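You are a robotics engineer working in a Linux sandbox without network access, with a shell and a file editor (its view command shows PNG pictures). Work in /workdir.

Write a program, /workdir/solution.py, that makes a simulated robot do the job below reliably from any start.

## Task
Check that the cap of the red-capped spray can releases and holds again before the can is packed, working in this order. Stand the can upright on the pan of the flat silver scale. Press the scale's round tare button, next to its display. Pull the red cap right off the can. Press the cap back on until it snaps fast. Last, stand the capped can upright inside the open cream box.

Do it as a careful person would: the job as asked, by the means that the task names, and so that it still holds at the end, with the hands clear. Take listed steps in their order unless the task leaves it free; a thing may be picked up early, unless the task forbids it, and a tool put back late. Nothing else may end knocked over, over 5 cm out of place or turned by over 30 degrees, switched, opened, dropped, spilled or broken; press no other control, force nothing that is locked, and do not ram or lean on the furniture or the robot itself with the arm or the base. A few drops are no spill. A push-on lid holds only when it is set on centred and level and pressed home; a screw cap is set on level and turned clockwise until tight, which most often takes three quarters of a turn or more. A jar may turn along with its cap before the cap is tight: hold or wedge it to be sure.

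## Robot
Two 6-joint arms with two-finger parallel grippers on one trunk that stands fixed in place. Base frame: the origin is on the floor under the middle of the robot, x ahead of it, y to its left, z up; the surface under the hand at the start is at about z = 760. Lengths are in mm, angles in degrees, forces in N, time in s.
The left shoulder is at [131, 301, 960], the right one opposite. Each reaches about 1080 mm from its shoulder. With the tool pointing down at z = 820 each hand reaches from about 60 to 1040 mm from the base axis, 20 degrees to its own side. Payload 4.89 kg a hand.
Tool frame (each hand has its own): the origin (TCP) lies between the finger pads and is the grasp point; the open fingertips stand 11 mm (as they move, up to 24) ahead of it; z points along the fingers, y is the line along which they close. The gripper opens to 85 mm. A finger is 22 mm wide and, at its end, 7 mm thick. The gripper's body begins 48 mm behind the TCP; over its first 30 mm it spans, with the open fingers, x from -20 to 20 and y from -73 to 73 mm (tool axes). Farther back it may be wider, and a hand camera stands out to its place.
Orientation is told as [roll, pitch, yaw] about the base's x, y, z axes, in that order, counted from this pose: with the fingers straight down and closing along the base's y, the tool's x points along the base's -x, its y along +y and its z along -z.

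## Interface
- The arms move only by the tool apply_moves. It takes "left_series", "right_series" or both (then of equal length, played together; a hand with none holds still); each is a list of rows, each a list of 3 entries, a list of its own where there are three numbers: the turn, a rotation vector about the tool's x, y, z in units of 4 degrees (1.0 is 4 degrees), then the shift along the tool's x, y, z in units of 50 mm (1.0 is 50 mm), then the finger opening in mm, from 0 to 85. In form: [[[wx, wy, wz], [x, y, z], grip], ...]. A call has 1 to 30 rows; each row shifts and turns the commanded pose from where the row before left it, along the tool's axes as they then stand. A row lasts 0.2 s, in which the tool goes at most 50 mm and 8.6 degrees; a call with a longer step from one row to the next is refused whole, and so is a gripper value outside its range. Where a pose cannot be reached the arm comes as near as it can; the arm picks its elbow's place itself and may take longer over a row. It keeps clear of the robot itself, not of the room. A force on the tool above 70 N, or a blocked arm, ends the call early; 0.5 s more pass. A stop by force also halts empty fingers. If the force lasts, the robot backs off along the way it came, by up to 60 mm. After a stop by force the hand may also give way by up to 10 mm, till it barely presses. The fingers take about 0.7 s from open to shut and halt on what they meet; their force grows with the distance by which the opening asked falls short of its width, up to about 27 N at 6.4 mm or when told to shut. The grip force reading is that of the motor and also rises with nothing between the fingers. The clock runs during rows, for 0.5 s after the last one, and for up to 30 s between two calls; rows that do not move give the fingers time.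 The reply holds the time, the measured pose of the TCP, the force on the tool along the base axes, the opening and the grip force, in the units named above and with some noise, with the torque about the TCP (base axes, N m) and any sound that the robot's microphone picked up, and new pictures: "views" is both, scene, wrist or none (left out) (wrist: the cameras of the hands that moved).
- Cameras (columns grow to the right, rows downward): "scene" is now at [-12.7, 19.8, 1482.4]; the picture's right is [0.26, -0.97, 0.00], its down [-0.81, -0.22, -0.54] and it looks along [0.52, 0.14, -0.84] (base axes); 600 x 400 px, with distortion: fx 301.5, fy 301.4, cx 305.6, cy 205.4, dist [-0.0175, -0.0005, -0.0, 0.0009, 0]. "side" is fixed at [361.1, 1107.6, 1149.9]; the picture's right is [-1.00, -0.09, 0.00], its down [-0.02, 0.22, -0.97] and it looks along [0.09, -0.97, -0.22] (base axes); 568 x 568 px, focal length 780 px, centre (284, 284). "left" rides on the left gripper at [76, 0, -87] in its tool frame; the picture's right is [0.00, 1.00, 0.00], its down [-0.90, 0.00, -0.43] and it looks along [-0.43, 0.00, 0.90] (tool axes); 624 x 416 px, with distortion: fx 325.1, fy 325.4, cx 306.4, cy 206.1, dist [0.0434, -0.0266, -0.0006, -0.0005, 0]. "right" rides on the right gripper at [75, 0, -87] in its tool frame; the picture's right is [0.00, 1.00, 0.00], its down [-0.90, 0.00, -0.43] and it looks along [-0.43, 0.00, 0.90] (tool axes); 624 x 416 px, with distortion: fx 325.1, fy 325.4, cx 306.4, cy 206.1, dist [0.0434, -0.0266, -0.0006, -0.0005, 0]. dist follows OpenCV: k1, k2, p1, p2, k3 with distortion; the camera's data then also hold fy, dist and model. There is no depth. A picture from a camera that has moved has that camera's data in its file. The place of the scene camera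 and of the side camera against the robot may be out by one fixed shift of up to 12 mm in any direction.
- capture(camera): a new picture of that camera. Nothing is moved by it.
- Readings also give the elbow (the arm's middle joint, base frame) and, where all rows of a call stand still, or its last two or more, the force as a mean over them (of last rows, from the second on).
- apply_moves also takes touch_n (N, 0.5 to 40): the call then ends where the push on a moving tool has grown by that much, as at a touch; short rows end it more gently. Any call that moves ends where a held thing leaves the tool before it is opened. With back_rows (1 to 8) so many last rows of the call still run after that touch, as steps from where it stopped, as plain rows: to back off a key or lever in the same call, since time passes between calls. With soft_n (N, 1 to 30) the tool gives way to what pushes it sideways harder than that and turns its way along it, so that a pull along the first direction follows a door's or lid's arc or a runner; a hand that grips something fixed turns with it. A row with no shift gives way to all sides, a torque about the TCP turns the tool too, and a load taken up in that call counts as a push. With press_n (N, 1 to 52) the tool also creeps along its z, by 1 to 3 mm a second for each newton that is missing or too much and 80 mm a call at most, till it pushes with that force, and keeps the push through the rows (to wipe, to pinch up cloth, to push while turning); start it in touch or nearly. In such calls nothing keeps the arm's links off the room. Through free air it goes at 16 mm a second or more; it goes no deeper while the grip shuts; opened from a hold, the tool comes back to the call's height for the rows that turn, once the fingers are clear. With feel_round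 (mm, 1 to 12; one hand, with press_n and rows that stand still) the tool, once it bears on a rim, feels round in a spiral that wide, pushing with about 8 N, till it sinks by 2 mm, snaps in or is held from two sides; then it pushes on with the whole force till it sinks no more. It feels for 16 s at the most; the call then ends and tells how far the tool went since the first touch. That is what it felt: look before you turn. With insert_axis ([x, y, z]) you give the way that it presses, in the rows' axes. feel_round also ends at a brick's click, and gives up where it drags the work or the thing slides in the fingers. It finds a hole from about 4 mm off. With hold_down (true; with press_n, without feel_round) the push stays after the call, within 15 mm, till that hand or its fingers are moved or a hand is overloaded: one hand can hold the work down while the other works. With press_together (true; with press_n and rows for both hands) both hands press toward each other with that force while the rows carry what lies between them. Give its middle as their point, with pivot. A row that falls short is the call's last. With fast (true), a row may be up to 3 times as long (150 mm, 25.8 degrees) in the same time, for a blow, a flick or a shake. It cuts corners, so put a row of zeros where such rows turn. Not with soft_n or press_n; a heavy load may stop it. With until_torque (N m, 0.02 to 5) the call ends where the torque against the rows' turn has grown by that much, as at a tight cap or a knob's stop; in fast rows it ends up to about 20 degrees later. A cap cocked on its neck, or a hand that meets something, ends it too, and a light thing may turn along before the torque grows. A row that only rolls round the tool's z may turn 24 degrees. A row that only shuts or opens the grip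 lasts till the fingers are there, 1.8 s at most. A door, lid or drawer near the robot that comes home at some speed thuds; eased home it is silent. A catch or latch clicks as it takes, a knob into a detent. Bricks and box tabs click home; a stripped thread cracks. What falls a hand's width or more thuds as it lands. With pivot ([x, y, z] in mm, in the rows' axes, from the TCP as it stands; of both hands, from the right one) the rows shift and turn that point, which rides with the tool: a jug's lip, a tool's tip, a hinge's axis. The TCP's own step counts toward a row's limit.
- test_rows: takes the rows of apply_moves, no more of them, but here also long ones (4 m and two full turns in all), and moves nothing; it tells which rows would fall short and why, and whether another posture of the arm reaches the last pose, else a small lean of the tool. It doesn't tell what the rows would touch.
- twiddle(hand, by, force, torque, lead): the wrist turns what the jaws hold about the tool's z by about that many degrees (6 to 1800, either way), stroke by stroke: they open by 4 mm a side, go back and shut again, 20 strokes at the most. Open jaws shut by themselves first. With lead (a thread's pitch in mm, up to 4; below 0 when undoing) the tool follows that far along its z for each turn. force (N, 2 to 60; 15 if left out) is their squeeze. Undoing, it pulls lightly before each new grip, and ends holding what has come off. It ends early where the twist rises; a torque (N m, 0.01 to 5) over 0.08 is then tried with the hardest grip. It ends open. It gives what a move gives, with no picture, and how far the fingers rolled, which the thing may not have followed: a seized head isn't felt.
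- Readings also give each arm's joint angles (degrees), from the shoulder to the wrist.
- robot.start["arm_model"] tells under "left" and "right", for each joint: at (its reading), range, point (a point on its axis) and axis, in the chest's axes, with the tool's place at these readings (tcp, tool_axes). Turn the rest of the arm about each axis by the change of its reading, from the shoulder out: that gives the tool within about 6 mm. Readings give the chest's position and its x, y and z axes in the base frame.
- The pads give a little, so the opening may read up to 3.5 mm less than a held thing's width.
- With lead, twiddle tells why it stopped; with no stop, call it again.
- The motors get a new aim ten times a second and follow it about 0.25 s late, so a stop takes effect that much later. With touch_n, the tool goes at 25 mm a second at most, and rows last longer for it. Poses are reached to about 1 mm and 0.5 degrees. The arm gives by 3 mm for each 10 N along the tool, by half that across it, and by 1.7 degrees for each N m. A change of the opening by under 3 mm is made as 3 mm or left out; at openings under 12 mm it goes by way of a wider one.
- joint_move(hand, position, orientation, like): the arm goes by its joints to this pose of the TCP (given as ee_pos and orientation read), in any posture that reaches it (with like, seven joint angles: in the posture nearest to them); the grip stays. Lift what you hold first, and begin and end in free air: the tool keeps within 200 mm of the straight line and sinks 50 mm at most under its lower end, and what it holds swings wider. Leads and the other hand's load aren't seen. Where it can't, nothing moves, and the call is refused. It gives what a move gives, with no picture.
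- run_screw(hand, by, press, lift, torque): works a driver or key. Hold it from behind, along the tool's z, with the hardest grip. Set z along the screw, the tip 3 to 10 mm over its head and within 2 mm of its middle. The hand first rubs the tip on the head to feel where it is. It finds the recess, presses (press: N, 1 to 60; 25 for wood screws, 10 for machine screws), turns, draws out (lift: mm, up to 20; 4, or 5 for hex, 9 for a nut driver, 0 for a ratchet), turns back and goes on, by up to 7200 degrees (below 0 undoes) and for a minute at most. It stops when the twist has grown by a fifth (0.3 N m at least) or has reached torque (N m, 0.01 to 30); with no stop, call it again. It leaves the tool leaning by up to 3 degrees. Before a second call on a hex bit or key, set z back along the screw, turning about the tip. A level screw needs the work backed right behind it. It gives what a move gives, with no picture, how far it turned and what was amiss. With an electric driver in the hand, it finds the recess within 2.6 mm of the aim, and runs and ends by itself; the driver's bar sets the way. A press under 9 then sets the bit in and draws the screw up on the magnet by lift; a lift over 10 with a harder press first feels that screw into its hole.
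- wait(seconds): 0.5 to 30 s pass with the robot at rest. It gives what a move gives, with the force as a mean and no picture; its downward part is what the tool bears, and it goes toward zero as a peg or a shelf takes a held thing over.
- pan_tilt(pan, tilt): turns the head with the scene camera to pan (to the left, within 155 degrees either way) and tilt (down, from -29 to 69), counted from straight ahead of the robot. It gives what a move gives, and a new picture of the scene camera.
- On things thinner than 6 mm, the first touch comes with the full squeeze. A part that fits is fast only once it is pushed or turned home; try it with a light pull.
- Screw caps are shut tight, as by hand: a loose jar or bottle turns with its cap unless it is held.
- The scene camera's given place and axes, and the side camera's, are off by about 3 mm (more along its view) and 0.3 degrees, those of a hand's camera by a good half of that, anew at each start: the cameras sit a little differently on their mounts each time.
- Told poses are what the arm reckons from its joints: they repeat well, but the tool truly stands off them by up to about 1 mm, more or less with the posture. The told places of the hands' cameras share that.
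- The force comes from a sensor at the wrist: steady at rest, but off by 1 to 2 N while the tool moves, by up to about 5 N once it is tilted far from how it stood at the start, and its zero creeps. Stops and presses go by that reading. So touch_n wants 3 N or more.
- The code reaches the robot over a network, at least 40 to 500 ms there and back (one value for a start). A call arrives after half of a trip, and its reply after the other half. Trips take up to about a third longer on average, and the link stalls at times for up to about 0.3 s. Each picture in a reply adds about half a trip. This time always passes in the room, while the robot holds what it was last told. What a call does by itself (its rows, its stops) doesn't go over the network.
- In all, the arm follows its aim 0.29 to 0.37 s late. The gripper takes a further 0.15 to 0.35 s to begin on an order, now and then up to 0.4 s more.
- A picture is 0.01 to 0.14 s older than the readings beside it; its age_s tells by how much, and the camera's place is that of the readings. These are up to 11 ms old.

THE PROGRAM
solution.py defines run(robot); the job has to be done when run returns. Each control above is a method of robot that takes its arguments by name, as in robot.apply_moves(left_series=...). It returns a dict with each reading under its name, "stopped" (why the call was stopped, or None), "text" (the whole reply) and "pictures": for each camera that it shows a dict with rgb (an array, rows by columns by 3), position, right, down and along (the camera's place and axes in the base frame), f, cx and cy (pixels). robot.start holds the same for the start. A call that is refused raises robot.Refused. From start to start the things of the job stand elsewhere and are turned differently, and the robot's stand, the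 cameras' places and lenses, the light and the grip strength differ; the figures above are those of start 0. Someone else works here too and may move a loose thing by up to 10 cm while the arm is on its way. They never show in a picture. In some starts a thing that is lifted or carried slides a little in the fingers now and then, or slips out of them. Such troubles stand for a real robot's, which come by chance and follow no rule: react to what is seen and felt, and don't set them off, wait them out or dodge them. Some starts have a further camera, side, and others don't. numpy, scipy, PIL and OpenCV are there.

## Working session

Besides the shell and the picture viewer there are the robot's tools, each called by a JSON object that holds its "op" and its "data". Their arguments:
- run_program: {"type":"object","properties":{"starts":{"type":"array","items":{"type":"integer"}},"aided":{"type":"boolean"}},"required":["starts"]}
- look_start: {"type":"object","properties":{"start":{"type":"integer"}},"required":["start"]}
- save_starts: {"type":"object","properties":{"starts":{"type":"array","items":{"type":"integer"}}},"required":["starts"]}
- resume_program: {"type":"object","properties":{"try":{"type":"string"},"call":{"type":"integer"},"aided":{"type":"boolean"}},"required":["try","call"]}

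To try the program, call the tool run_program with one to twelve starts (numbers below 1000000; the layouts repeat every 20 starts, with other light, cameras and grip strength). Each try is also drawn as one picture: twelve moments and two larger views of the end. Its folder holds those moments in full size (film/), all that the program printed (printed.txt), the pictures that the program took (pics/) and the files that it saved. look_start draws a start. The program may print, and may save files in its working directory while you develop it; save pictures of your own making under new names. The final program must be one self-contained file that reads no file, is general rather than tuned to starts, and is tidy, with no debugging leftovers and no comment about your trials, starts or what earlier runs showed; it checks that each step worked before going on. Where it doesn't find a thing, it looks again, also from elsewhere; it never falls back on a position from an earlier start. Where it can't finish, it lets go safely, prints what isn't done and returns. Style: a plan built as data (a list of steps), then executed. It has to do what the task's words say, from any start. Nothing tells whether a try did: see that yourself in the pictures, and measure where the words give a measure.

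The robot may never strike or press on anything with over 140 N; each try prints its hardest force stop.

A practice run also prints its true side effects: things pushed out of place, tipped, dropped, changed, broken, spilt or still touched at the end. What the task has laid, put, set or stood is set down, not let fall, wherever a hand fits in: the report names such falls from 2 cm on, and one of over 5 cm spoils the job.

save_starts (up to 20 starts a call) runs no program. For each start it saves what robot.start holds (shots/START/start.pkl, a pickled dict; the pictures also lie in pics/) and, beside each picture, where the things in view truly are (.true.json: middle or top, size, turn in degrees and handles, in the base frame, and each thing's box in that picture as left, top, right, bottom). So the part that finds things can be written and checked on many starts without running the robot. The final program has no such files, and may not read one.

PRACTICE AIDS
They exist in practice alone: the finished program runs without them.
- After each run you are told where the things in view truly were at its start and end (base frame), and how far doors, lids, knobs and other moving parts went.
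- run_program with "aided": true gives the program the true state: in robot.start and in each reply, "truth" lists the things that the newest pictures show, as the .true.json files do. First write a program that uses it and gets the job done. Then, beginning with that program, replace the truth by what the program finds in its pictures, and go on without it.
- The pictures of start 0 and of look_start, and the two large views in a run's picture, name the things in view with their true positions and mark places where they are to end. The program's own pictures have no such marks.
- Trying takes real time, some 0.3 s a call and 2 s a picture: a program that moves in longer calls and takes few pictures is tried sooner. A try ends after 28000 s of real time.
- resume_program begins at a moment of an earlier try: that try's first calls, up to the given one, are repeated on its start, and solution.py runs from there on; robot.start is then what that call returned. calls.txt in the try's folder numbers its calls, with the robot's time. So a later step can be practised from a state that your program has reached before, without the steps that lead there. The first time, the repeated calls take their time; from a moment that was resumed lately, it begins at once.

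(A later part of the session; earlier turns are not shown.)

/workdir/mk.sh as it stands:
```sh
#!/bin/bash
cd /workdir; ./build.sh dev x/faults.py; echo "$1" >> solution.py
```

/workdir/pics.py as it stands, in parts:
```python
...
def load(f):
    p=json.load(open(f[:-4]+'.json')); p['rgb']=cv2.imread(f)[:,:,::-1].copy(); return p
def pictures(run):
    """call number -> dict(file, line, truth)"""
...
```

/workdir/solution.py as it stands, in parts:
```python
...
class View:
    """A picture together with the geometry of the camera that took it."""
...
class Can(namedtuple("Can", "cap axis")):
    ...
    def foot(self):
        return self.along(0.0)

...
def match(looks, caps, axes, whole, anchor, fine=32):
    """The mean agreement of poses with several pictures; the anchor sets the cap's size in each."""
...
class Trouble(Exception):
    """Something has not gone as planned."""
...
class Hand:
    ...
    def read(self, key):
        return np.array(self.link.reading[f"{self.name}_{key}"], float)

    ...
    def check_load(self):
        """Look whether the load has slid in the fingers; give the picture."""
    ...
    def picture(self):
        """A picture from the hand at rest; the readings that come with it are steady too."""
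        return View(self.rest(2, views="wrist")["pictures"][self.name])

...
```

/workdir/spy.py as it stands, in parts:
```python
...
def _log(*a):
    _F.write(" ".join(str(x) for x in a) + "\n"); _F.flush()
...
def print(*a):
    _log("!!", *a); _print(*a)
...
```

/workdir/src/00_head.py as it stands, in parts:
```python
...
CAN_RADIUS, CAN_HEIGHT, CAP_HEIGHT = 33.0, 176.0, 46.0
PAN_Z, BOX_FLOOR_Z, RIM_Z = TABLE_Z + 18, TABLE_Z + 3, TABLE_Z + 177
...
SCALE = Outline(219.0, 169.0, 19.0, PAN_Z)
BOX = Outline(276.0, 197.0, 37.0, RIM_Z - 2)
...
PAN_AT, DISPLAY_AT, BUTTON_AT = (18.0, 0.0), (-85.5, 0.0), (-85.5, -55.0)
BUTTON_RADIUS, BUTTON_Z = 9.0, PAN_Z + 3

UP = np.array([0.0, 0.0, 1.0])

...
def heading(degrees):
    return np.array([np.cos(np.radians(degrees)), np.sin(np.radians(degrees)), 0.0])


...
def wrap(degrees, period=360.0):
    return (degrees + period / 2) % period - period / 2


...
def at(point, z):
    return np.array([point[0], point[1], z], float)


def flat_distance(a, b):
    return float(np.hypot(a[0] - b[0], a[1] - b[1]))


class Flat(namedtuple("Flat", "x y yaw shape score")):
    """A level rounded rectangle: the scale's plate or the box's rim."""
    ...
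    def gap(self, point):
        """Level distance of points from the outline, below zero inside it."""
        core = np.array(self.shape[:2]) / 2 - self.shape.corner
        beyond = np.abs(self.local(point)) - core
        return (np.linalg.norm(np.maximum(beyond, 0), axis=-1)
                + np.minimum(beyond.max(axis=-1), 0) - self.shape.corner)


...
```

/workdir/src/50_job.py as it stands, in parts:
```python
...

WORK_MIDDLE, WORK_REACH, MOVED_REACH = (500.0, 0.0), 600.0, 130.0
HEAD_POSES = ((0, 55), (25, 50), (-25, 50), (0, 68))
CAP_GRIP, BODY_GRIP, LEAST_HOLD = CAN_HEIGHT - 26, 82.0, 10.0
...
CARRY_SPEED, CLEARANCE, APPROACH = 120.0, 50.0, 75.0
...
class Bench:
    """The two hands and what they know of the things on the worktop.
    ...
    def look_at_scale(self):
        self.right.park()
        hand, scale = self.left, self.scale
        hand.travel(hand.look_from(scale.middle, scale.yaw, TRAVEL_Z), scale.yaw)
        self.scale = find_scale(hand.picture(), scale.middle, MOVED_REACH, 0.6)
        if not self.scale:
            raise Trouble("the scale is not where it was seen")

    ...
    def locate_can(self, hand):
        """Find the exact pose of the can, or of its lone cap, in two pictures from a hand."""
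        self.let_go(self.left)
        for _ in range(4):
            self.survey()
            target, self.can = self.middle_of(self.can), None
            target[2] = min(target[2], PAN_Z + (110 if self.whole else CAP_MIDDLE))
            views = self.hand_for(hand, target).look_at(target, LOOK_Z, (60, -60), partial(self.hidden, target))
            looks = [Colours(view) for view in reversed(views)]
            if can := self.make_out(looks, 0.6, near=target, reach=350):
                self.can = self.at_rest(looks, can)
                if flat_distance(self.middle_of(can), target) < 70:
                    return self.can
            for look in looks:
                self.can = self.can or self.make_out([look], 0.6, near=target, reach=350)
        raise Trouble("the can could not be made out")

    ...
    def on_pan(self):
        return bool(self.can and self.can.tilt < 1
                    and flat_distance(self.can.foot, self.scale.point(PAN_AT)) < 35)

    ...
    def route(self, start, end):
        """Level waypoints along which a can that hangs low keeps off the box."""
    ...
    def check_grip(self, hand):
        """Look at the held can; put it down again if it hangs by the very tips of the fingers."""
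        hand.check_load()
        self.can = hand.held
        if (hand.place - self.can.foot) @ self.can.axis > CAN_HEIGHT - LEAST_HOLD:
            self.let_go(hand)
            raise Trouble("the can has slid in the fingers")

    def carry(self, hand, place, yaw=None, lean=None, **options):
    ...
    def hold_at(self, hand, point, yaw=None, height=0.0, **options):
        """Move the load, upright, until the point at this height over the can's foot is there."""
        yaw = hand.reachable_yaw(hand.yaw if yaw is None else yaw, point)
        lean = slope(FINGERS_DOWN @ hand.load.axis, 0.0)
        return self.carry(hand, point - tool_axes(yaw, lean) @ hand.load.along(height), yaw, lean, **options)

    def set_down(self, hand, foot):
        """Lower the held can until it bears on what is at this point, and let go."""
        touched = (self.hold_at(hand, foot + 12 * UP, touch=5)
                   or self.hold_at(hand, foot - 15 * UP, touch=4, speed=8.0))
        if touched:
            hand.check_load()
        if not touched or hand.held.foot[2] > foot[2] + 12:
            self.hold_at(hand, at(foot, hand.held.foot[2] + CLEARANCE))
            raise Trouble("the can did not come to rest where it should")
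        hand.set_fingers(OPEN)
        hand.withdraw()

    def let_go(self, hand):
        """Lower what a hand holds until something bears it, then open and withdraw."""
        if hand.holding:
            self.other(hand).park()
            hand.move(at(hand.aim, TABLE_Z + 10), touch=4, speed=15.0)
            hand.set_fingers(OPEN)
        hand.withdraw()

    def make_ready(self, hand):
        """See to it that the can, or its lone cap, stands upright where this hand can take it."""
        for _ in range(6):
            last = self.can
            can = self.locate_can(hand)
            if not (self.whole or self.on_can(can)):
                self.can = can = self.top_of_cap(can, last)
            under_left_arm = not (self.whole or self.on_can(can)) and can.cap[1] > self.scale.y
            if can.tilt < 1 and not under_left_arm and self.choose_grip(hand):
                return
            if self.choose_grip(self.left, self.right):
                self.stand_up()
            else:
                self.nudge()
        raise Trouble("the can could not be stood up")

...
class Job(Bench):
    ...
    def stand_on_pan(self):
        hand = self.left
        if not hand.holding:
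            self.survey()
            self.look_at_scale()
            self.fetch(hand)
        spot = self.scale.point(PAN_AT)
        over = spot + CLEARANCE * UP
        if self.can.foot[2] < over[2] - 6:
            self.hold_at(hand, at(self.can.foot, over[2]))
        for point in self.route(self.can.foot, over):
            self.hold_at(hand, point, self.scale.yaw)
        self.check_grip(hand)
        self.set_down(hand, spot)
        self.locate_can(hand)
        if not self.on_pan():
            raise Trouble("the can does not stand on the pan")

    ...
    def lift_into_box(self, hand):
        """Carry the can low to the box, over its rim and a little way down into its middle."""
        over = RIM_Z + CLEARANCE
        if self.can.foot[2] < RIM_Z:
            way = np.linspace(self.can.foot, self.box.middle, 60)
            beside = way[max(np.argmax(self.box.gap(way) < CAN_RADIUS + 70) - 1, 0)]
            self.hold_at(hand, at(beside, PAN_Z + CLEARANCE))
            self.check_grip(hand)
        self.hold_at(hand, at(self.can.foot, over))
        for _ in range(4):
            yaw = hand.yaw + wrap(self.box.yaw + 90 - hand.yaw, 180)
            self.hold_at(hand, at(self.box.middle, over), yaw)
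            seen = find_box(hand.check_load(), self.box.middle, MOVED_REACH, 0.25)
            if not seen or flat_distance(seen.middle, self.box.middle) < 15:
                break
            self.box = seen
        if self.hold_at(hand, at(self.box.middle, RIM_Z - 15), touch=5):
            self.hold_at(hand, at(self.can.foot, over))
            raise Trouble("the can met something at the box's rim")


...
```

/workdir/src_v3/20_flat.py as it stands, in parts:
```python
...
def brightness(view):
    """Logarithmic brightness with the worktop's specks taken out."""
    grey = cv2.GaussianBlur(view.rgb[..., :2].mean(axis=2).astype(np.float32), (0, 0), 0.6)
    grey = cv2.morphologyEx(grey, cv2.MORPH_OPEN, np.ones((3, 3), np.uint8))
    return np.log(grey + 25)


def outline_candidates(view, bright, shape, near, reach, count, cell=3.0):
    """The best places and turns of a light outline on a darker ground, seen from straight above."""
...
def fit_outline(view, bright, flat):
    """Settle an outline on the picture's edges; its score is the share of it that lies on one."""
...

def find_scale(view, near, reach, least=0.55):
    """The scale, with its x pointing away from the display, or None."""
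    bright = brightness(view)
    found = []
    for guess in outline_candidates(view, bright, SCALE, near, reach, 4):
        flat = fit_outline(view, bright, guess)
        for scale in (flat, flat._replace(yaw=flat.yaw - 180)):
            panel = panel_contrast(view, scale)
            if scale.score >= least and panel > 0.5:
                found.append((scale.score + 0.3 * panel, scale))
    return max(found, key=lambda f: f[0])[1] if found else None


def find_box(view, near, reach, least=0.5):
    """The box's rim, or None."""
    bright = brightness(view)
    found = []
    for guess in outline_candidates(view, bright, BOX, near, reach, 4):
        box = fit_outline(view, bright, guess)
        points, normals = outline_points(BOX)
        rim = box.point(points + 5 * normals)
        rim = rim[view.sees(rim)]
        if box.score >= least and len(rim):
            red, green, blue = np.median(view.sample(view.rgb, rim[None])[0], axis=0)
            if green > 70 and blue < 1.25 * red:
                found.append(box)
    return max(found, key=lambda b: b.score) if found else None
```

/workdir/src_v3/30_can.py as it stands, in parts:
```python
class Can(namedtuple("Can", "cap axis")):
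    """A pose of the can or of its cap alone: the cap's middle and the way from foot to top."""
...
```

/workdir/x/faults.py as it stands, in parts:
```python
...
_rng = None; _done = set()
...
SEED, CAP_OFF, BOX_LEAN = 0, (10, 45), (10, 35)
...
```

View /workdir/v/m.png

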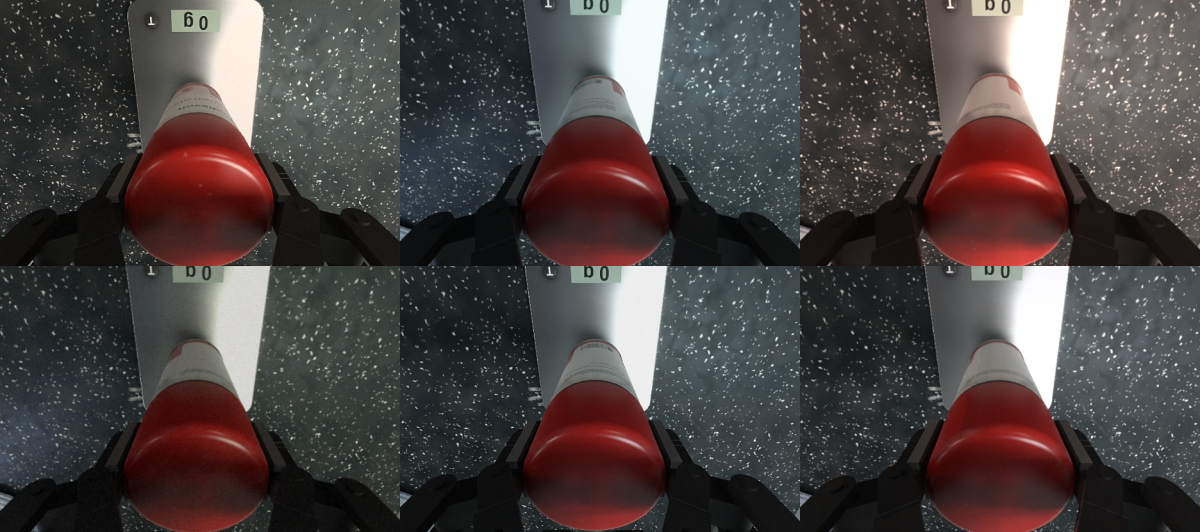

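```bash
cd /workdir && python3 - <<'EOF'
p='src/20_flat.py'
s=open(p).read()
s=s.replace('''def find_box(view, near, reach, least=0.5):
    """The box's rim, or None."""''','''def find_box(view, near, reach):
    """The box's rim, or None."""''').replace("if box.score >= least and len(rim):","if box.score >= 0.5 and len(rim):")
s=s.replace('''def find_scale(view, near, reach, least=0.55):''','''def find_scale(view, near, reach):''').replace("if scale.score >= least and panel","if scale.score >= 0.55 and panel")
s=s.rstrip('\n')+'''


def find_moved(view, flat):
    """Where a partly hidden scale or box is now, if it has clearly been moved; else None."""
    bright = brightness(view)
    guesses = outline_candidates(view, bright, flat.shape, flat.middle, MOVED_REACH, 4)
    unmoved, *fits = (fit_outline(view, bright, guess) for guess in (flat, *guesses))
    best = max(fits, key=lambda fit: fit.score)
    best = best if best.score > unmoved.score + 0.05 else unmoved
    if best.score < 0.2 or flat_distance(best.middle, flat.middle) < 15:
        return None
    return best._replace(yaw=flat.yaw + wrap(best.yaw - flat.yaw, 180))
'''
open(p,'w').write(s)

p='src/00_head.py'
s=open(p).read()
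s=s.replace('''BUTTON_RADIUS, BUTTON_Z = 9.0, PAN_Z + 3
''','''BUTTON_RADIUS, BUTTON_Z = 9.0, PAN_Z + 3
WORK_MIDDLE, WORK_REACH, MOVED_REACH = (500.0, 0.0), 600.0, 130.0
''')
open(p,'w').write(s)

p='src/50_job.py'
s=open(p).read()
s=s.replace("WORK_MIDDLE, WORK_REACH, MOVED_REACH = (500.0, 0.0), 600.0, 130.0\n","")
s=s.replace("find_scale(hand.picture(), scale.middle, MOVED_REACH, 0.6)","find_scale(hand.picture(), scale.middle, MOVED_REACH)")
s=s.replace('''        """Look at the held can; put it down again if it hangs by the very tips of the fingers."""
        hand.check_load()
        self.can = hand.held
        if (hand.place - self.can.foot) @ self.can.axis > CAN_HEIGHT - LEAST_HOLD:
            self.let_go(hand)
            raise Trouble("the can has slid in the fingers")
''','''        """Look at the held can; put it down again if it hangs by the very tips of the fingers."""
        hand.check_load()
        self.can = hand.held
        if (hand.place - self.can.foot) @ self.can.axis > CAN_HEIGHT - LEAST_HOLD:
            self.let_go(hand)
            raise Trouble("the can has slid in the fingers")
''')
old=s[s.index("        spot = self.scale.point(PAN_AT)\n        over = spot"):s.index("        self.locate_can(hand)\n        if not self.on_pan():\n            raise Trouble(\"the can does not stand")]
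new='''        over = self.scale.point(PAN_AT) + CLEARANCE * UP
        if self.can.foot[2] < over[2] - 6:
            self.hold_at(hand, at(self.can.foot, over[2]))
        for point in self.route(self.can.foot, over)[:-1]:
            self.hold_at(hand, point, self.scale.yaw)
        self.scale = self.hold_over(hand, self.scale, PAN_AT, over[2], 0.0)
        self.set_down(hand, self.scale.point(PAN_AT))
'''
s=s.replace(old,new)
old=s[s.index("        for _ in range(4):\n            yaw = hand.yaw + wrap(self.box.yaw + 90"):s.index("        if self.hold_at(hand, at(self.box.middle, RIM_Z - 15), touch=5):")]
new='''        askew = hand.yaw - self.box.yaw
        self.box = self.hold_over(hand, self.box, (0, 0), over, askew + wrap(90 - askew, 180))
'''
s=s.replace(old,new)
s=s.replace('''    def set_down(self, hand, foot):''','''    def hold_over(self, hand, flat, spot, z, askew):
        """Hold the can over a spot of the scale or the box; follow that if it has been moved."""
        for _ in range(4):
            self.hold_at(hand, at(flat.point(spot), z), flat.yaw + askew)
            moved = find_moved(hand.check_load(), flat)
            if not moved:
                break
            flat = moved
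        return flat

    def set_down(self, hand, foot):''')
s=s.replace("self.box.gap(way) < CAN_RADIUS + 70","self.box.gap(way) < CAN_RADIUS + 100")
open(p,'w').write(s)
EOF
grep -n "def route" -A 14 src/50_job.py
cat > t_sc.py <<'EOF'
import sys, re, glob, numpy as np, cv2, time
from solution import *
from pics import pictures, load
for d in sorted(sum([glob.glob(f'runs/{a}*') for a in sys.argv[1:]],[])):
    run=d[5:]; P=pictures(run); last={}; prev=''; out=[]
    for l in open(d+'/log.txt'):
        m=re.search(r'find_(scale|box) +Flat\((.*?),(.*?),(.*?) ',l)
        if m and 'look_at' in prev: last[m.group(1)]=Flat(*[float(x) for x in m.groups()[1:]],SCALE if m.group(1)=='scale' else BOX,1)
        m=re.match(r'(\d+) ',l)
        if m: prev=l
        for k,w in (('scale','stand_on_pan>check_grip'),('box','lift_into_box>check_load')):
            if m and w in l and int(m.group(1)) in P:
                v=View(load(P[int(m.group(1))]['file'])); f=last[k]; b=brightness(v)
                fits=[fit_outline(v,b,g) for g in (f,*outline_candidates(v,b,f.shape,f.middle,MOVED_REACH,4))]
                out.append(f'{k} {find_moved(v,f) and "MOVED"} '+' '.join(f'{flat_distance(x.middle,f.middle):.0f}:{x.score:.2f}' for x in fits))
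    print(run,' | '.join(out))
EOF
./build.sh final; python3 t_sc.py 024 019 018 017
```

```text
254:    def route(self, start, end):
255-        """Level waypoints along which a can that hangs low keeps off the box."""
256-        def room(a, b):
257-            return self.box.gap(np.linspace(a[:2], b[:2], 25)).min()
258-
259-        least = min(CAN_RADIUS + 35, room(start, start) - 1, room(end, end) - 1)
260-        if room(start, end) >= least:
261-            return [end]
262-        corners = [at((x, y), end[2]) for x in range(220, 740, 25) for y in range(-500, 500, 25)]
263-        corners = [c for c in corners if min(room(start, c), room(c, end)) >= least]
264-        if not corners:
265-            raise Trouble("there is no way round the box")
266-        return [min(corners, key=lambda c: flat_distance(start, c) + flat_distance(c, end)), end]
267-
268-    # ------------------------------------------------------------ taking and putting
1519 solution.py
017_start7 box None 2:0.70 2:0.70 53:0.41 55:0.40 25:0.35
018_start10 scale None 2:0.51 2:0.51 55:0.43 53:0.44 26:0.45 | box None 1:0.51 3:0.51 54:0.44 55:0.43 36:0.32
018_start11 scale None 0:0.51 0:0.51 28:0.51 28:0.46 52:0.44 | box None 3:0.72 3:0.74 57:0.41 53:0.41 170:0.31
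018_start4 scale None 1:0.52 1:0.51 32:0.44 1:0.52 55:0.44 | box None 1:0.68 1:0.68 56:0.43 57:0.42 100:0.35
018_start8 scale None 1:0.52 1:0.52 28:0.45 53:0.44 56:0.47 | box None 4:0.69 4:0.69 57:0.41 59:0.42 28:0.44
018_start9 scale None 1:0.51 2:0.51 32:0.44 57:0.43 54:0.47 | box None 1:0.52 1:0.53 55:0.42 53:0.42 31:0.19
019_start1 scale None 0:0.54 1:0.54 50:0.47 35:0.44 57:0.45 | box None 4:0.40 4:0.39 21:0.31 14:0.28 51:0.25
019_start12 scale None 2:0.50 1:0.51 57:0.41 26:0.44 54:0.44 | box None 0:0.58 3:0.58 55:0.41 53:0.42 25:0.24
019_start5 scale None 3:0.51 2:0.51 28:0.45 54:0.40 61:0.44
024_start20 scale None 2:0.58 12:0.59 30:0.51 30:0.51 48:0.43 | box None 2:0.39 2:0.39 25:0.30 19:0.27 53:0.26
024_start21 scale None 1:0.51 1:0.51 31:0.43 55:0.44 59:0.41 | box None 3:0.31 4:0.32 21:0.20 27:0.22 57:0.24
024_start22 scale None 1:0.51 1:0.51 57:0.43 31:0.44 54:0.44 | box None 1:0.58 1:0.58 53:0.44 55:0.42 27:0.19
024_start23 scale None 1:0.51 2:0.51 28:0.45 48:0.44 57:0.44 | box None 2:0.41 2:0.39 36:0.22 2:0.44 54:0.28
024_start24 scale None 3:0.51 3:0.51 53:0.43 28:0.46 57:0.44 | box None 1:0.31 1:0.31 31:0.20 60:0.22 60:0.23
024_start25 scale None 2:0.51 2:0.51 54:0.44 21:0.45 56:0.44 | box None 1:0.46 1:0.40 22:0.35 13:0.28 46:0.28
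024_start26 scale None 1:0.51 0:0.51 29:0.45 61:0.44 47:0.48 | box None 0:0.61 0:0.61 55:0.42 54:0.40 24:0.32
024_start27 scale None 2:0.36 53:0.36 2:0.36 33:0.31 55:0.35
024_start28 scale None 1:0.49 1:0.49 31:0.42 58:0.44 50:0.44 | box None 1:0.62 1:0.62 55:0.43 53:0.43 20:0.20
024_start29 scale None 2:0.48 7:0.48 29:0.41 58:0.44 5:0.49 | box None 3:0.72 3:0.72 54:0.42 12:0.43 54:0.33
```

```bash
cd /workdir && python3 - <<'EOF'
p='src/50_job.py'
s=open(p).read()
s=s.replace('''    def route(self, start, end):
        """Level waypoints along which a can that hangs low keeps off the box."""''','''    def detour(self, start, end):
        """The waypoints, if any, by which a can that hangs low keeps off the box."""''')
s=s.replace("            return [end]\n","            return []\n")
s=s.replace("flat_distance(start, c) + flat_distance(c, end)), end]","flat_distance(start, c) + flat_distance(c, end))]")
s=s.replace("self.route(self.can.foot, over)[:-1]","self.detour(self.can.foot, over)")
open(p,'w').write(s)
EOF
cat >> x/faults.py <<'EOF'

def _off(job):
    global _rng
    if _rng is None: _rng = np.random.default_rng(int(abs(job.box.x * 1000 + job.scale.y * 77)) + SEED)
    d = _rng.uniform(40, 100) * heading(_rng.uniform(0, 360)); _log("!! FAULT off", np.round(d).tolist()); return d
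_hover = Bench.hold_over
def _hover2(self, hand, flat, *a):
    if "moved" in FAULTS and flat.shape not in _done:
        _done.add(flat.shape); d = _off(self); flat = flat._replace(x=flat.x + d[0], y=flat.y + d[1], yaw=flat.yaw + _rng.uniform(-15, 15))
    return _hover(self, hand, flat, *a)
Bench.hold_over = _hover2
_grasp = Bench.grasp
def _grasp2(self, *hands):
    if "moved" in FAULTS and "mc" not in _done:
        _done.add("mc"); self.can = Can(self.can.cap + _off(self), self.can.axis)
    return _grasp(self, *hands)
Bench.grasp = _grasp2
EOF
./mk.sh 'FAULTS=("moved",)'
```

```text
1654 solution.py
```

{"op": "run_program", "data": {"starts": [27,0,2,4,6,8], "aided": true}}

```text
start 27: the program crashed; ended at 135 s after 61 calls; force stops 0; side effects: none; picture: runs/025_start27/film.png
truly, at the start (base frame, mm): penetrating oil can middle [429.0, -51.0, 841.0], turned -145.0 degrees; kitchen scale pan top [518.0, 270.0, 778.0], turned -90.0 degrees; kitchen scale tare button middle [414.0, 215.0, 779.0], slid to -0.0 (shut 0.0, open 2.0); A-marked box top [523.0, -299.0, 763.0], turned 83.0 degrees; A-marked box rear latch middle [540.0, -160.0, 911.0], turned to 165.0 degrees (shut 0.0, open 165.0); grey latch tongue middle [542.0, -150.0, 904.0], turned to 0.0 degrees (shut 0.0, open 20.0); grey latch tongue middle [504.0, -448.0, 904.0], turned to 0.0 degrees (shut 0.0, open 20.0); A-marked box middle [523.0, -299.0, 848.0], turned 83.0 degrees; lid middle [429.0, -51.0, 913.0], turned -145.0 degrees; kitchen scale middle [500.0, 270.0, 769.0], turned -90.0 degrees; loading pin middle [840.0, 270.0, 855.0], turned -70.0 degrees
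truly, at the end (base frame, mm): penetrating oil can middle [486.0, 268.0, 859.0], turned 93.0 degrees; kitchen scale pan top [518.0, 270.0, 778.0], turned -90.0 degrees; kitchen scale tare button middle [414.0, 215.0, 779.0], slid to -0.0 (shut 0.0, open 2.0); A-marked box top [523.0, -299.0, 763.0], turned 83.0 degrees; lid middle [486.0, 268.0, 931.0], turned 93.0 degrees; A-marked box front latch middle [506.0, -439.0, 911.0], turned to 165.0 degrees (shut 0.0, open 165.0); kitchen scale middle [500.0, 270.0, 769.0], turned -90.0 degrees; grey latch tongue middle [504.0, -448.0, 904.0], turned to 0.0 degrees (shut 0.0, open 20.0); loading pin middle [840.0, 270.0, 855.0], turned -70.0 degrees; A-marked box middle [523.0, -299.0, 848.0], turned 83.0 degrees; grey latch tongue middle [542.0, -150.0, 904.0], turned to 0.0 degrees (shut 0.0, open 20.0); A-marked box rear latch middle [540.0, -160.0, 911.0], turned to 165.0 degrees (shut 0.0, open 165.0)
truly, parts that move: kitchen scale tare button slides from 0 (shut) to 2 (open) mm: -0 at the start, -0 to -0 on the way, -0 at the end; A-marked box rear latch turns from 0 (shut) to 165 (open) degrees: 165 at the start, 165 to 165 on the way, 165 at the end; grey latch tongue turns from 0 (shut) to 20 (open) degrees: 0 at the start, 0 to 0 on the way, 0 at the end; grey latch tongue turns from 0 (shut) to 20 (open) degrees: 0 at the start, 0 to 0 on the way, 0 at the end; grey latch tongue turns from 0 (shut) to 20 (open) degrees: 0 at the start, 0 to 0 on the way, 0 at the end; A-marked box front latch turns from 0 (shut) to 165 (open) degrees: 165 at the start, 165 to 165 on the way, 165 at the end
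stand the can on the scale's pan: the can is not where it was seen
press the tare button: the scale is not where it was seen
Traceback (most recent call last):
  File "solution.py", line 1575, in run
    try: _run(Spy(robot))
         ~~~~^^^^^^^^^^^^
  File "solution.py", line 1513, in run
    if not carry_out(job, step):
           ~~~~~~~~~^^^^^^^^^^^
  File "solution.py", line 1503, in carry_out
    step.action(job)
    ~~~~~~~~~~~^^^^^
  File "solution.py", line 1368, in press_tare
    if not self.on_pan():
           ~~~~~~~~~~~^^
  File "solution.py", line 1002, in on_pan
    and flat_distance(self.can.foot, self.scale.point(PAN_AT)) < 35)
                                     ^^^^^^^^^^^^^^^^
AttributeError: 'NoneType' object has no attribute 'point'

start 0: the program ran to its end; ended at 308 s after 117 calls; force stops 0; side effects: none; picture: runs/025_start0/film.png
truly, at the start (base frame, mm): penetrating oil can middle [307.0, 282.0, 841.0], turned -118.0 degrees; kitchen scale pan top [518.0, 320.0, 778.0], turned -90.0 degrees; kitchen scale tare button middle [414.0, 265.0, 779.0], slid to -0.0 (shut 0.0, open 2.0); A-marked box top [571.0, -222.0, 763.0], turned 172.0 degrees; A-marked box front latch middle [710.0, -241.0, 911.0], turned to 165.0 degrees (shut 0.0, open 165.0); grey latch tongue middle [720.0, -242.0, 904.0], turned to 0.0 degrees (shut 0.0, open 20.0); A-marked box middle [571.0, -222.0, 848.0], turned 172.0 degrees; A-marked box rear latch middle [432.0, -203.0, 911.0], turned to 165.0 degrees (shut 0.0, open 165.0); grey latch tongue middle [422.0, -202.0, 904.0], turned to 0.0 degrees (shut 0.0, open 20.0); collar grip middle [846.0, -412.0, 802.0], turned to -0.0 degrees (shut 0.0, open 40.0); collar grip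 middle [831.0, -383.0, 775.0], turned to -0.0 degrees (shut 0.0, open 40.0); spring collar middle [826.0, -420.0, 791.0], turned 163.0 degrees; spring collar middle [827.0, -407.0, 771.0], turned -134.0 degrees; collar grip middle [887.0, -431.0, 782.0], turned to -0.0 degrees (shut 0.0, open 40.0); collar grip middle [810.0, -501.0, 775.0], turned to -0.0 degrees (shut 0.0, open 40.0); spring collar middle [863.0, -436.0, 783.0], turned 154.0 degrees
truly, at the end (base frame, mm): penetrating oil can middle [511.0, 321.0, 859.0], turned -90.0 degrees; kitchen scale pan top [518.0, 320.0, 778.0], turned -90.0 degrees; kitchen scale tare button middle [414.0, 265.0, 779.0], slid to -0.0 (shut 0.0, open 2.0); lid middle [511.0, 321.0, 931.0], turned -90.0 degrees; kitchen scale middle [500.0, 320.0, 769.0], turned -90.0 degrees; loading pin middle [840.0, 320.0, 855.0], turned -70.0 degrees; A-marked box rear latch middle [432.0, -203.0, 911.0], turned to 165.0 degrees (shut 0.0, open 165.0); grey latch tongue middle [422.0, -202.0, 904.0], turned to 0.0 degrees (shut 0.0, open 20.0)
truly, parts that move: kitchen scale tare button slides from 0 (shut) to 2 (open) mm: -0 at the start, -0 to -0 on the way, -0 at the end; A-marked box front latch turns from 0 (shut) to 165 (open) degrees: 165 at the start, 165 to 165 on the way, 165 at the end; grey latch tongue turns from 0 (shut) to 20 (open) degrees: 0 at the start, 0 to 0 on the way, 0 at the end; A-marked box rear latch turns from 0 (shut) to 165 (open) degrees: 165 at the start, 165 to 165 on the way, 165 at the end; grey latch tongue turns from 0 (shut) to 20 (open) degrees: 0 at the start, 0 to 0 on the way, 0 at the end; collar grip turns from 0 (shut) to 40 (open) degrees: -0 at the start, -0 to -0 on the way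, -0 at the end; collar grip turns from 0 (shut) to 40 (open) degrees: -0 at the start, -0 to -0 on the way, -0 at the end; collar grip turns from 0 (shut) to 40 (open) degrees: -0 at the start, -0 to -0 on the way, -0 at the end
stand the can on the scale's pan: the can is not where it was seen
stand the can on the scale's pan: the can did not come to rest where it should
stand the can on the scale's pan: the can did not come to rest where it should
stand the can on the scale's pan: the can did not come to rest where it should
stand the can on the scale's pan: the can did not come to rest where it should
stand the can on the scale's pan: the can did not come to rest where it should
stand the can on the scale's pan: the can did not come to rest where it should
stand the can on the scale's pan: the can did not come to rest where it should
stand the can on the scale's pan: the can did not come to rest where it should
stand the can on the scale's pan: the can did not come to rest where it should
stand the can on the scale's pan: the can did not come to rest where it should
stand the can on the scale's pan: the can did not come to rest where it should
Not done: stand the can on the scale's pan; press the tare button; pull the cap off; press the cap back on; stand the can in the box

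start 2: the program ran to its end; ended at 292 s after 138 calls; force stops 0; side effects: none; picture: runs/025_start2/film.png
truly, at the start (base frame, mm): penetrating oil can middle [426.0, -62.0, 841.0], turned 4.0 degrees; kitchen scale pan top [518.0, 270.0, 778.0], turned -90.0 degrees; kitchen scale tare button middle [414.0, 215.0, 779.0], slid to -0.0 (shut 0.0, open 2.0); A-marked box top [531.0, -390.0, 763.0], turned 98.0 degrees; A-marked box rear latch middle [511.0, -251.0, 911.0], turned to 165.0 degrees (shut 0.0, open 165.0); grey latch tongue middle [509.0, -241.0, 904.0], turned to 0.0 degrees (shut 0.0, open 20.0); lid middle [426.0, -62.0, 913.0], turned 4.0 degrees; A-marked box middle [531.0, -390.0, 848.0], turned 98.0 degrees; kitchen scale middle [500.0, 270.0, 769.0], turned -90.0 degrees; A-marked box front latch middle [551.0, -529.0, 911.0], turned to 165.0 degrees (shut 0.0, open 165.0); grey latch tongue middle [553.0, -539.0, 904.0], turned to 0.0 degrees (shut 0.0, open 20.0); grey strap end middle [877.0, -156.0, 771.0], turned to -0.0 degrees (shut 0.0, open 33.0); loading pin middle [840.0, 270.0, 855.0], turned -70.0 degrees; A-marked box lid handle middle [912.0, -176.0, 771.0], slid to -0.0 (shut 0.0, open 22.0); A-marked box lid middle [912.0, -176.0, 768.0], turned -30.0 degrees; collar grip middle [831.0, -433.0, 775.0], turned to -0.0 degrees (shut 0.0, open 40.0)
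truly, at the end (base frame, mm): penetrating oil can middle [530.0, -390.0, 844.0], turned 9.0 degrees; kitchen scale pan top [518.0, 270.0, 778.0], turned -90.0 degrees; kitchen scale tare button middle [414.0, 215.0, 779.0], slid to -0.0 (shut 0.0, open 2.0); A-marked box front latch middle [551.0, -529.0, 911.0], turned to 165.0 degrees (shut 0.0, open 165.0); grey latch tongue middle [553.0, -539.0, 904.0], turned to 0.0 degrees (shut 0.0, open 20.0); lid middle [530.0, -390.0, 916.0], turned 8.0 degrees; A-marked box middle [531.0, -390.0, 848.0], turned 98.0 degrees; A-marked box rear latch middle [511.0, -251.0, 911.0], turned to 165.0 degrees (shut 0.0, open 165.0); grey latch tongue middle [509.0, -241.0, 904.0], turned to 0.0 degrees (shut 0.0, open 20.0)
truly, parts that move: kitchen scale tare button slides from 0 (shut) to 2 (open) mm: -0 at the start, -0 to 1.5 on the way, -0 at the end; A-marked box rear latch turns from 0 (shut) to 165 (open) degrees: 165 at the start, 165 to 165 on the way, 165 at the end; grey latch tongue turns from 0 (shut) to 20 (open) degrees: 0 at the start, 0 to 0 on the way, 0 at the end; A-marked box front latch turns from 0 (shut) to 165 (open) degrees: 165 at the start, 165 to 165 on the way, 165 at the end; grey latch tongue turns from 0 (shut) to 20 (open) degrees: 0 at the start, 0 to 0 on the way, 0 at the end; grey strap end turns from 0 (shut) to 33 (open) degrees: -0 at the start, -0 to -0 on the way, -0 at the end; A-marked box lid handle slides from 0 (shut) to 22 (open) mm: -0 at the start, -0 to -0 on the way, -0 at the end; collar grip turns from 0 (shut) to 40 (open) degrees: -0 at the start, -0 to -0 on the way, -0 at the end
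stand the can on the scale's pan: the can is not where it was seen
Done: the capped can stands in the box.

start 4: the program ran to its end; ended at 281 s after 142 calls; force stops 0; side effects: none; picture: runs/025_start4/film.png
truly, at the start (base frame, mm): penetrating oil can middle [330.0, 68.0, 841.0], turned 92.0 degrees; kitchen scale pan top [568.0, 320.0, 778.0], turned -90.0 degrees; kitchen scale tare button middle [464.0, 265.0, 779.0], slid to -0.0 (shut 0.0, open 2.0); A-marked box top [523.0, -148.0, 763.0], turned -85.0 degrees; A-marked box front latch middle [510.0, -8.0, 911.0], turned to 165.0 degrees (shut 0.0, open 165.0); grey latch tongue middle [509.0, 2.0, 904.0], turned to 0.0 degrees (shut 0.0, open 20.0); lid middle [330.0, 68.0, 913.0], turned 92.0 degrees; kitchen scale middle [550.0, 320.0, 769.0], turned -90.0 degrees; A-marked box middle [523.0, -148.0, 848.0], turned -85.0 degrees; A-marked box rear latch middle [536.0, -288.0, 911.0], turned to 165.0 degrees (shut 0.0, open 165.0); grey latch tongue middle [537.0, -298.0, 904.0], turned to 0.0 degrees (shut 0.0, open 20.0); loading pin middle [890.0, 320.0, 855.0], turned -70.0 degrees
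truly, at the end (base frame, mm): penetrating oil can middle [523.0, -152.0, 844.0], turned 96.0 degrees; kitchen scale pan top [568.0, 320.0, 778.0], turned -90.0 degrees; kitchen scale tare button middle [464.0, 265.0, 779.0], slid to -0.0 (shut 0.0, open 2.0); grey latch tongue middle [537.0, -298.0, 904.0], turned to 0.0 degrees (shut 0.0, open 20.0); A-marked box rear latch middle [536.0, -288.0, 911.0], turned to 165.0 degrees (shut 0.0, open 165.0)
truly, parts that move: kitchen scale tare button slides from 0 (shut) to 2 (open) mm: -0 at the start, -0 to 1.6 on the way, -0 at the end; A-marked box front latch turns from 0 (shut) to 165 (open) degrees: 165 at the start, 165 to 165 on the way, 165 at the end; grey latch tongue turns from 0 (shut) to 20 (open) degrees: 0 at the start, 0 to 0 on the way, 0 at the end; A-marked box rear latch turns from 0 (shut) to 165 (open) degrees: 165 at the start, 165 to 165 on the way, 165 at the end; grey latch tongue turns from 0 (shut) to 20 (open) degrees: 0 at the start, 0 to 0 on the way, 0 at the end; grey latch tongue turns from 0 (shut) to 20 (open) degrees: 0 at the start, 0 to 0 on the way, 0 at the end; grey strap end turns from 0 (shut) to 33 (open) degrees: -0 at the start, -0 to -0 on the way, -0 at the end; collar grip turns from 0 (shut) to 40 (open) degrees: -0 at the start, -0 to -0 on the way, -0 at the end
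stand the can on the scale's pan: the can is not where it was seen
Done: the capped can stands in the box.

start 6: the program ran to its end; ended at 292 s after 149 calls; force stops 0; side effects: none; picture: runs/025_start6/film.png
truly, at the start (base frame, mm): penetrating oil can middle [350.0, -168.0, 841.0], turned 2.0 degrees; kitchen scale pan top [568.0, 220.0, 778.0], turned -90.0 degrees; kitchen scale tare button middle [464.0, 165.0, 779.0], slid to -0.0 (shut 0.0, open 2.0); A-marked box top [545.0, -383.0, 763.0], turned -29.0 degrees; A-marked box front latch middle [421.0, -316.0, 911.0], turned to 165.0 degrees (shut 0.0, open 165.0); grey latch tongue middle [413.0, -311.0, 904.0], turned to 0.0 degrees (shut 0.0, open 20.0); A-marked box rear latch middle [668.0, -450.0, 911.0], turned to 165.0 degrees (shut 0.0, open 165.0); grey latch tongue middle [677.0, -455.0, 904.0], turned to 0.0 degrees (shut 0.0, open 20.0); A-marked box middle [545.0, -383.0, 848.0], turned -29.0 degrees; kitchen scale middle [550.0, 220.0, 769.0], turned -90.0 degrees; lid middle [350.0, -168.0, 913.0], turned 2.0 degrees; loading pin middle [890.0, 220.0, 855.0], turned -70.0 degrees
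truly, at the end (base frame, mm): penetrating oil can middle [546.0, -387.0, 844.0], turned 75.0 degrees; kitchen scale pan top [568.0, 220.0, 778.0], turned -90.0 degrees; kitchen scale tare button middle [464.0, 165.0, 779.0], slid to -0.0 (shut 0.0, open 2.0); lid middle [546.0, -387.0, 916.0], turned 75.0 degrees; A-marked box front latch middle [421.0, -316.0, 911.0], turned to 165.0 degrees (shut 0.0, open 165.0); grey latch tongue middle [413.0, -311.0, 904.0], turned to 0.0 degrees (shut 0.0, open 20.0); A-marked box rear latch middle [668.0, -450.0, 911.0], turned to 165.0 degrees (shut 0.0, open 165.0); grey latch tongue middle [677.0, -455.0, 904.0], turned to 0.0 degrees (shut 0.0, open 20.0); A-marked box middle [545.0, -383.0, 848.0], turned -29.0 degrees
truly, parts that move: kitchen scale tare button slides from 0 (shut) to 2 (open) mm: -0 at the start, -0 to 1.3 on the way, -0 at the end; A-marked box front latch turns from 0 (shut) to 165 (open) degrees: 165 at the start, 165 to 165 on the way, 165 at the end; grey latch tongue turns from 0 (shut) to 20 (open) degrees: 0 at the start, 0 to 0 on the way, 0 at the end; A-marked box rear latch turns from 0 (shut) to 165 (open) degrees: 165 at the start, 165 to 165 on the way, 165 at the end; grey latch tongue turns from 0 (shut) to 20 (open) degrees: 0 at the start, 0 to 0 on the way, 0 at the end; grey strap end turns from 0 (shut) to 33 (open) degrees: -0 at the start, -0 to -0 on the way, -0 at the end; collar grip turns from 0 (shut) to 40 (open) degrees: -0 at the start, -0 to -0 on the way, -0 at the end; collar grip turns from 0 (shut) to 40 (open) degrees: -0 at the start, -0 to -0 on the way, -0 at the end
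stand the can on the scale's pan: the can is not where it was seen
stand the can on the scale's pan: the scale is not where it was seen
Done: the capped can stands in the box.

start 8: the program ran to its end; ended at 276 s after 138 calls; force stops 0; side effects: none; picture: runs/025_start8/film.png
truly, at the start (base frame, mm): penetrating oil can middle [296.0, 56.0, 841.0], turned 12.0 degrees; kitchen scale pan top [518.0, 220.0, 778.0], turned -90.0 degrees; kitchen scale tare button middle [414.0, 165.0, 779.0], slid to -0.0 (shut 0.0, open 2.0); A-marked box top [596.0, -349.0, 763.0], turned 99.0 degrees; A-marked box rear latch middle [574.0, -210.0, 911.0], turned to 165.0 degrees (shut 0.0, open 165.0); grey latch tongue middle [572.0, -201.0, 904.0], turned to 0.0 degrees (shut 0.0, open 20.0); kitchen scale middle [500.0, 220.0, 769.0], turned -90.0 degrees; lid middle [296.0, 56.0, 913.0], turned 12.0 degrees; A-marked box middle [596.0, -349.0, 848.0], turned 99.0 degrees; loading pin middle [840.0, 220.0, 855.0], turned -70.0 degrees; A-marked box front latch middle [618.0, -488.0, 911.0], turned to 165.0 degrees (shut 0.0, open 165.0); grey latch tongue middle [620.0, -497.0, 904.0], turned to 0.0 degrees (shut 0.0, open 20.0)
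truly, at the end (base frame, mm): penetrating oil can middle [595.0, -349.0, 844.0], turned 22.0 degrees; kitchen scale pan top [518.0, 220.0, 778.0], turned -90.0 degrees; kitchen scale tare button middle [414.0, 165.0, 779.0], slid to -0.0 (shut 0.0, open 2.0); A-marked box front latch middle [618.0, -488.0, 911.0], turned to 165.0 degrees (shut 0.0, open 165.0); grey latch tongue middle [620.0, -497.0, 904.0], turned to 0.0 degrees (shut 0.0, open 20.0); lid middle [595.0, -349.0, 916.0], turned 21.0 degrees; A-marked box middle [596.0, -349.0, 848.0], turned 99.0 degrees; A-marked box rear latch middle [574.0, -210.0, 911.0], turned to 165.0 degrees (shut 0.0, open 165.0); grey latch tongue middle [572.0, -201.0, 904.0], turned to 0.0 degrees (shut 0.0, open 20.0)
truly, parts that move: kitchen scale tare button slides from 0 (shut) to 2 (open) mm: -0 at the start, -0 to 1.5 on the way, -0 at the end; A-marked box rear latch turns from 0 (shut) to 165 (open) degrees: 165 at the start, 165 to 165 on the way, 165 at the end; grey latch tongue turns from 0 (shut) to 20 (open) degrees: 0 at the start, 0 to 0 on the way, 0 at the end; A-marked box front latch turns from 0 (shut) to 165 (open) degrees: 165 at the start, 165 to 165 on the way, 165 at the end; grey latch tongue turns from 0 (shut) to 20 (open) degrees: 0 at the start, 0 to 0 on the way, 0 at the end; grey latch tongue turns from 0 (shut) to 20 (open) degrees: 0 at the start, 0 to 0 on the way, 0 at the end; grey strap end turns from 0 (shut) to 33 (open) degrees: -0 at the start, -0 to -0 on the way, -0 at the end; A-marked box lid handle slides from 0 (shut) to 22 (open) mm: -0 at the start, -0 to -0 on the way, -0 at the end
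stand the can on the scale's pan: the can is not where it was seen
Done: the capped can stands in the box.
```

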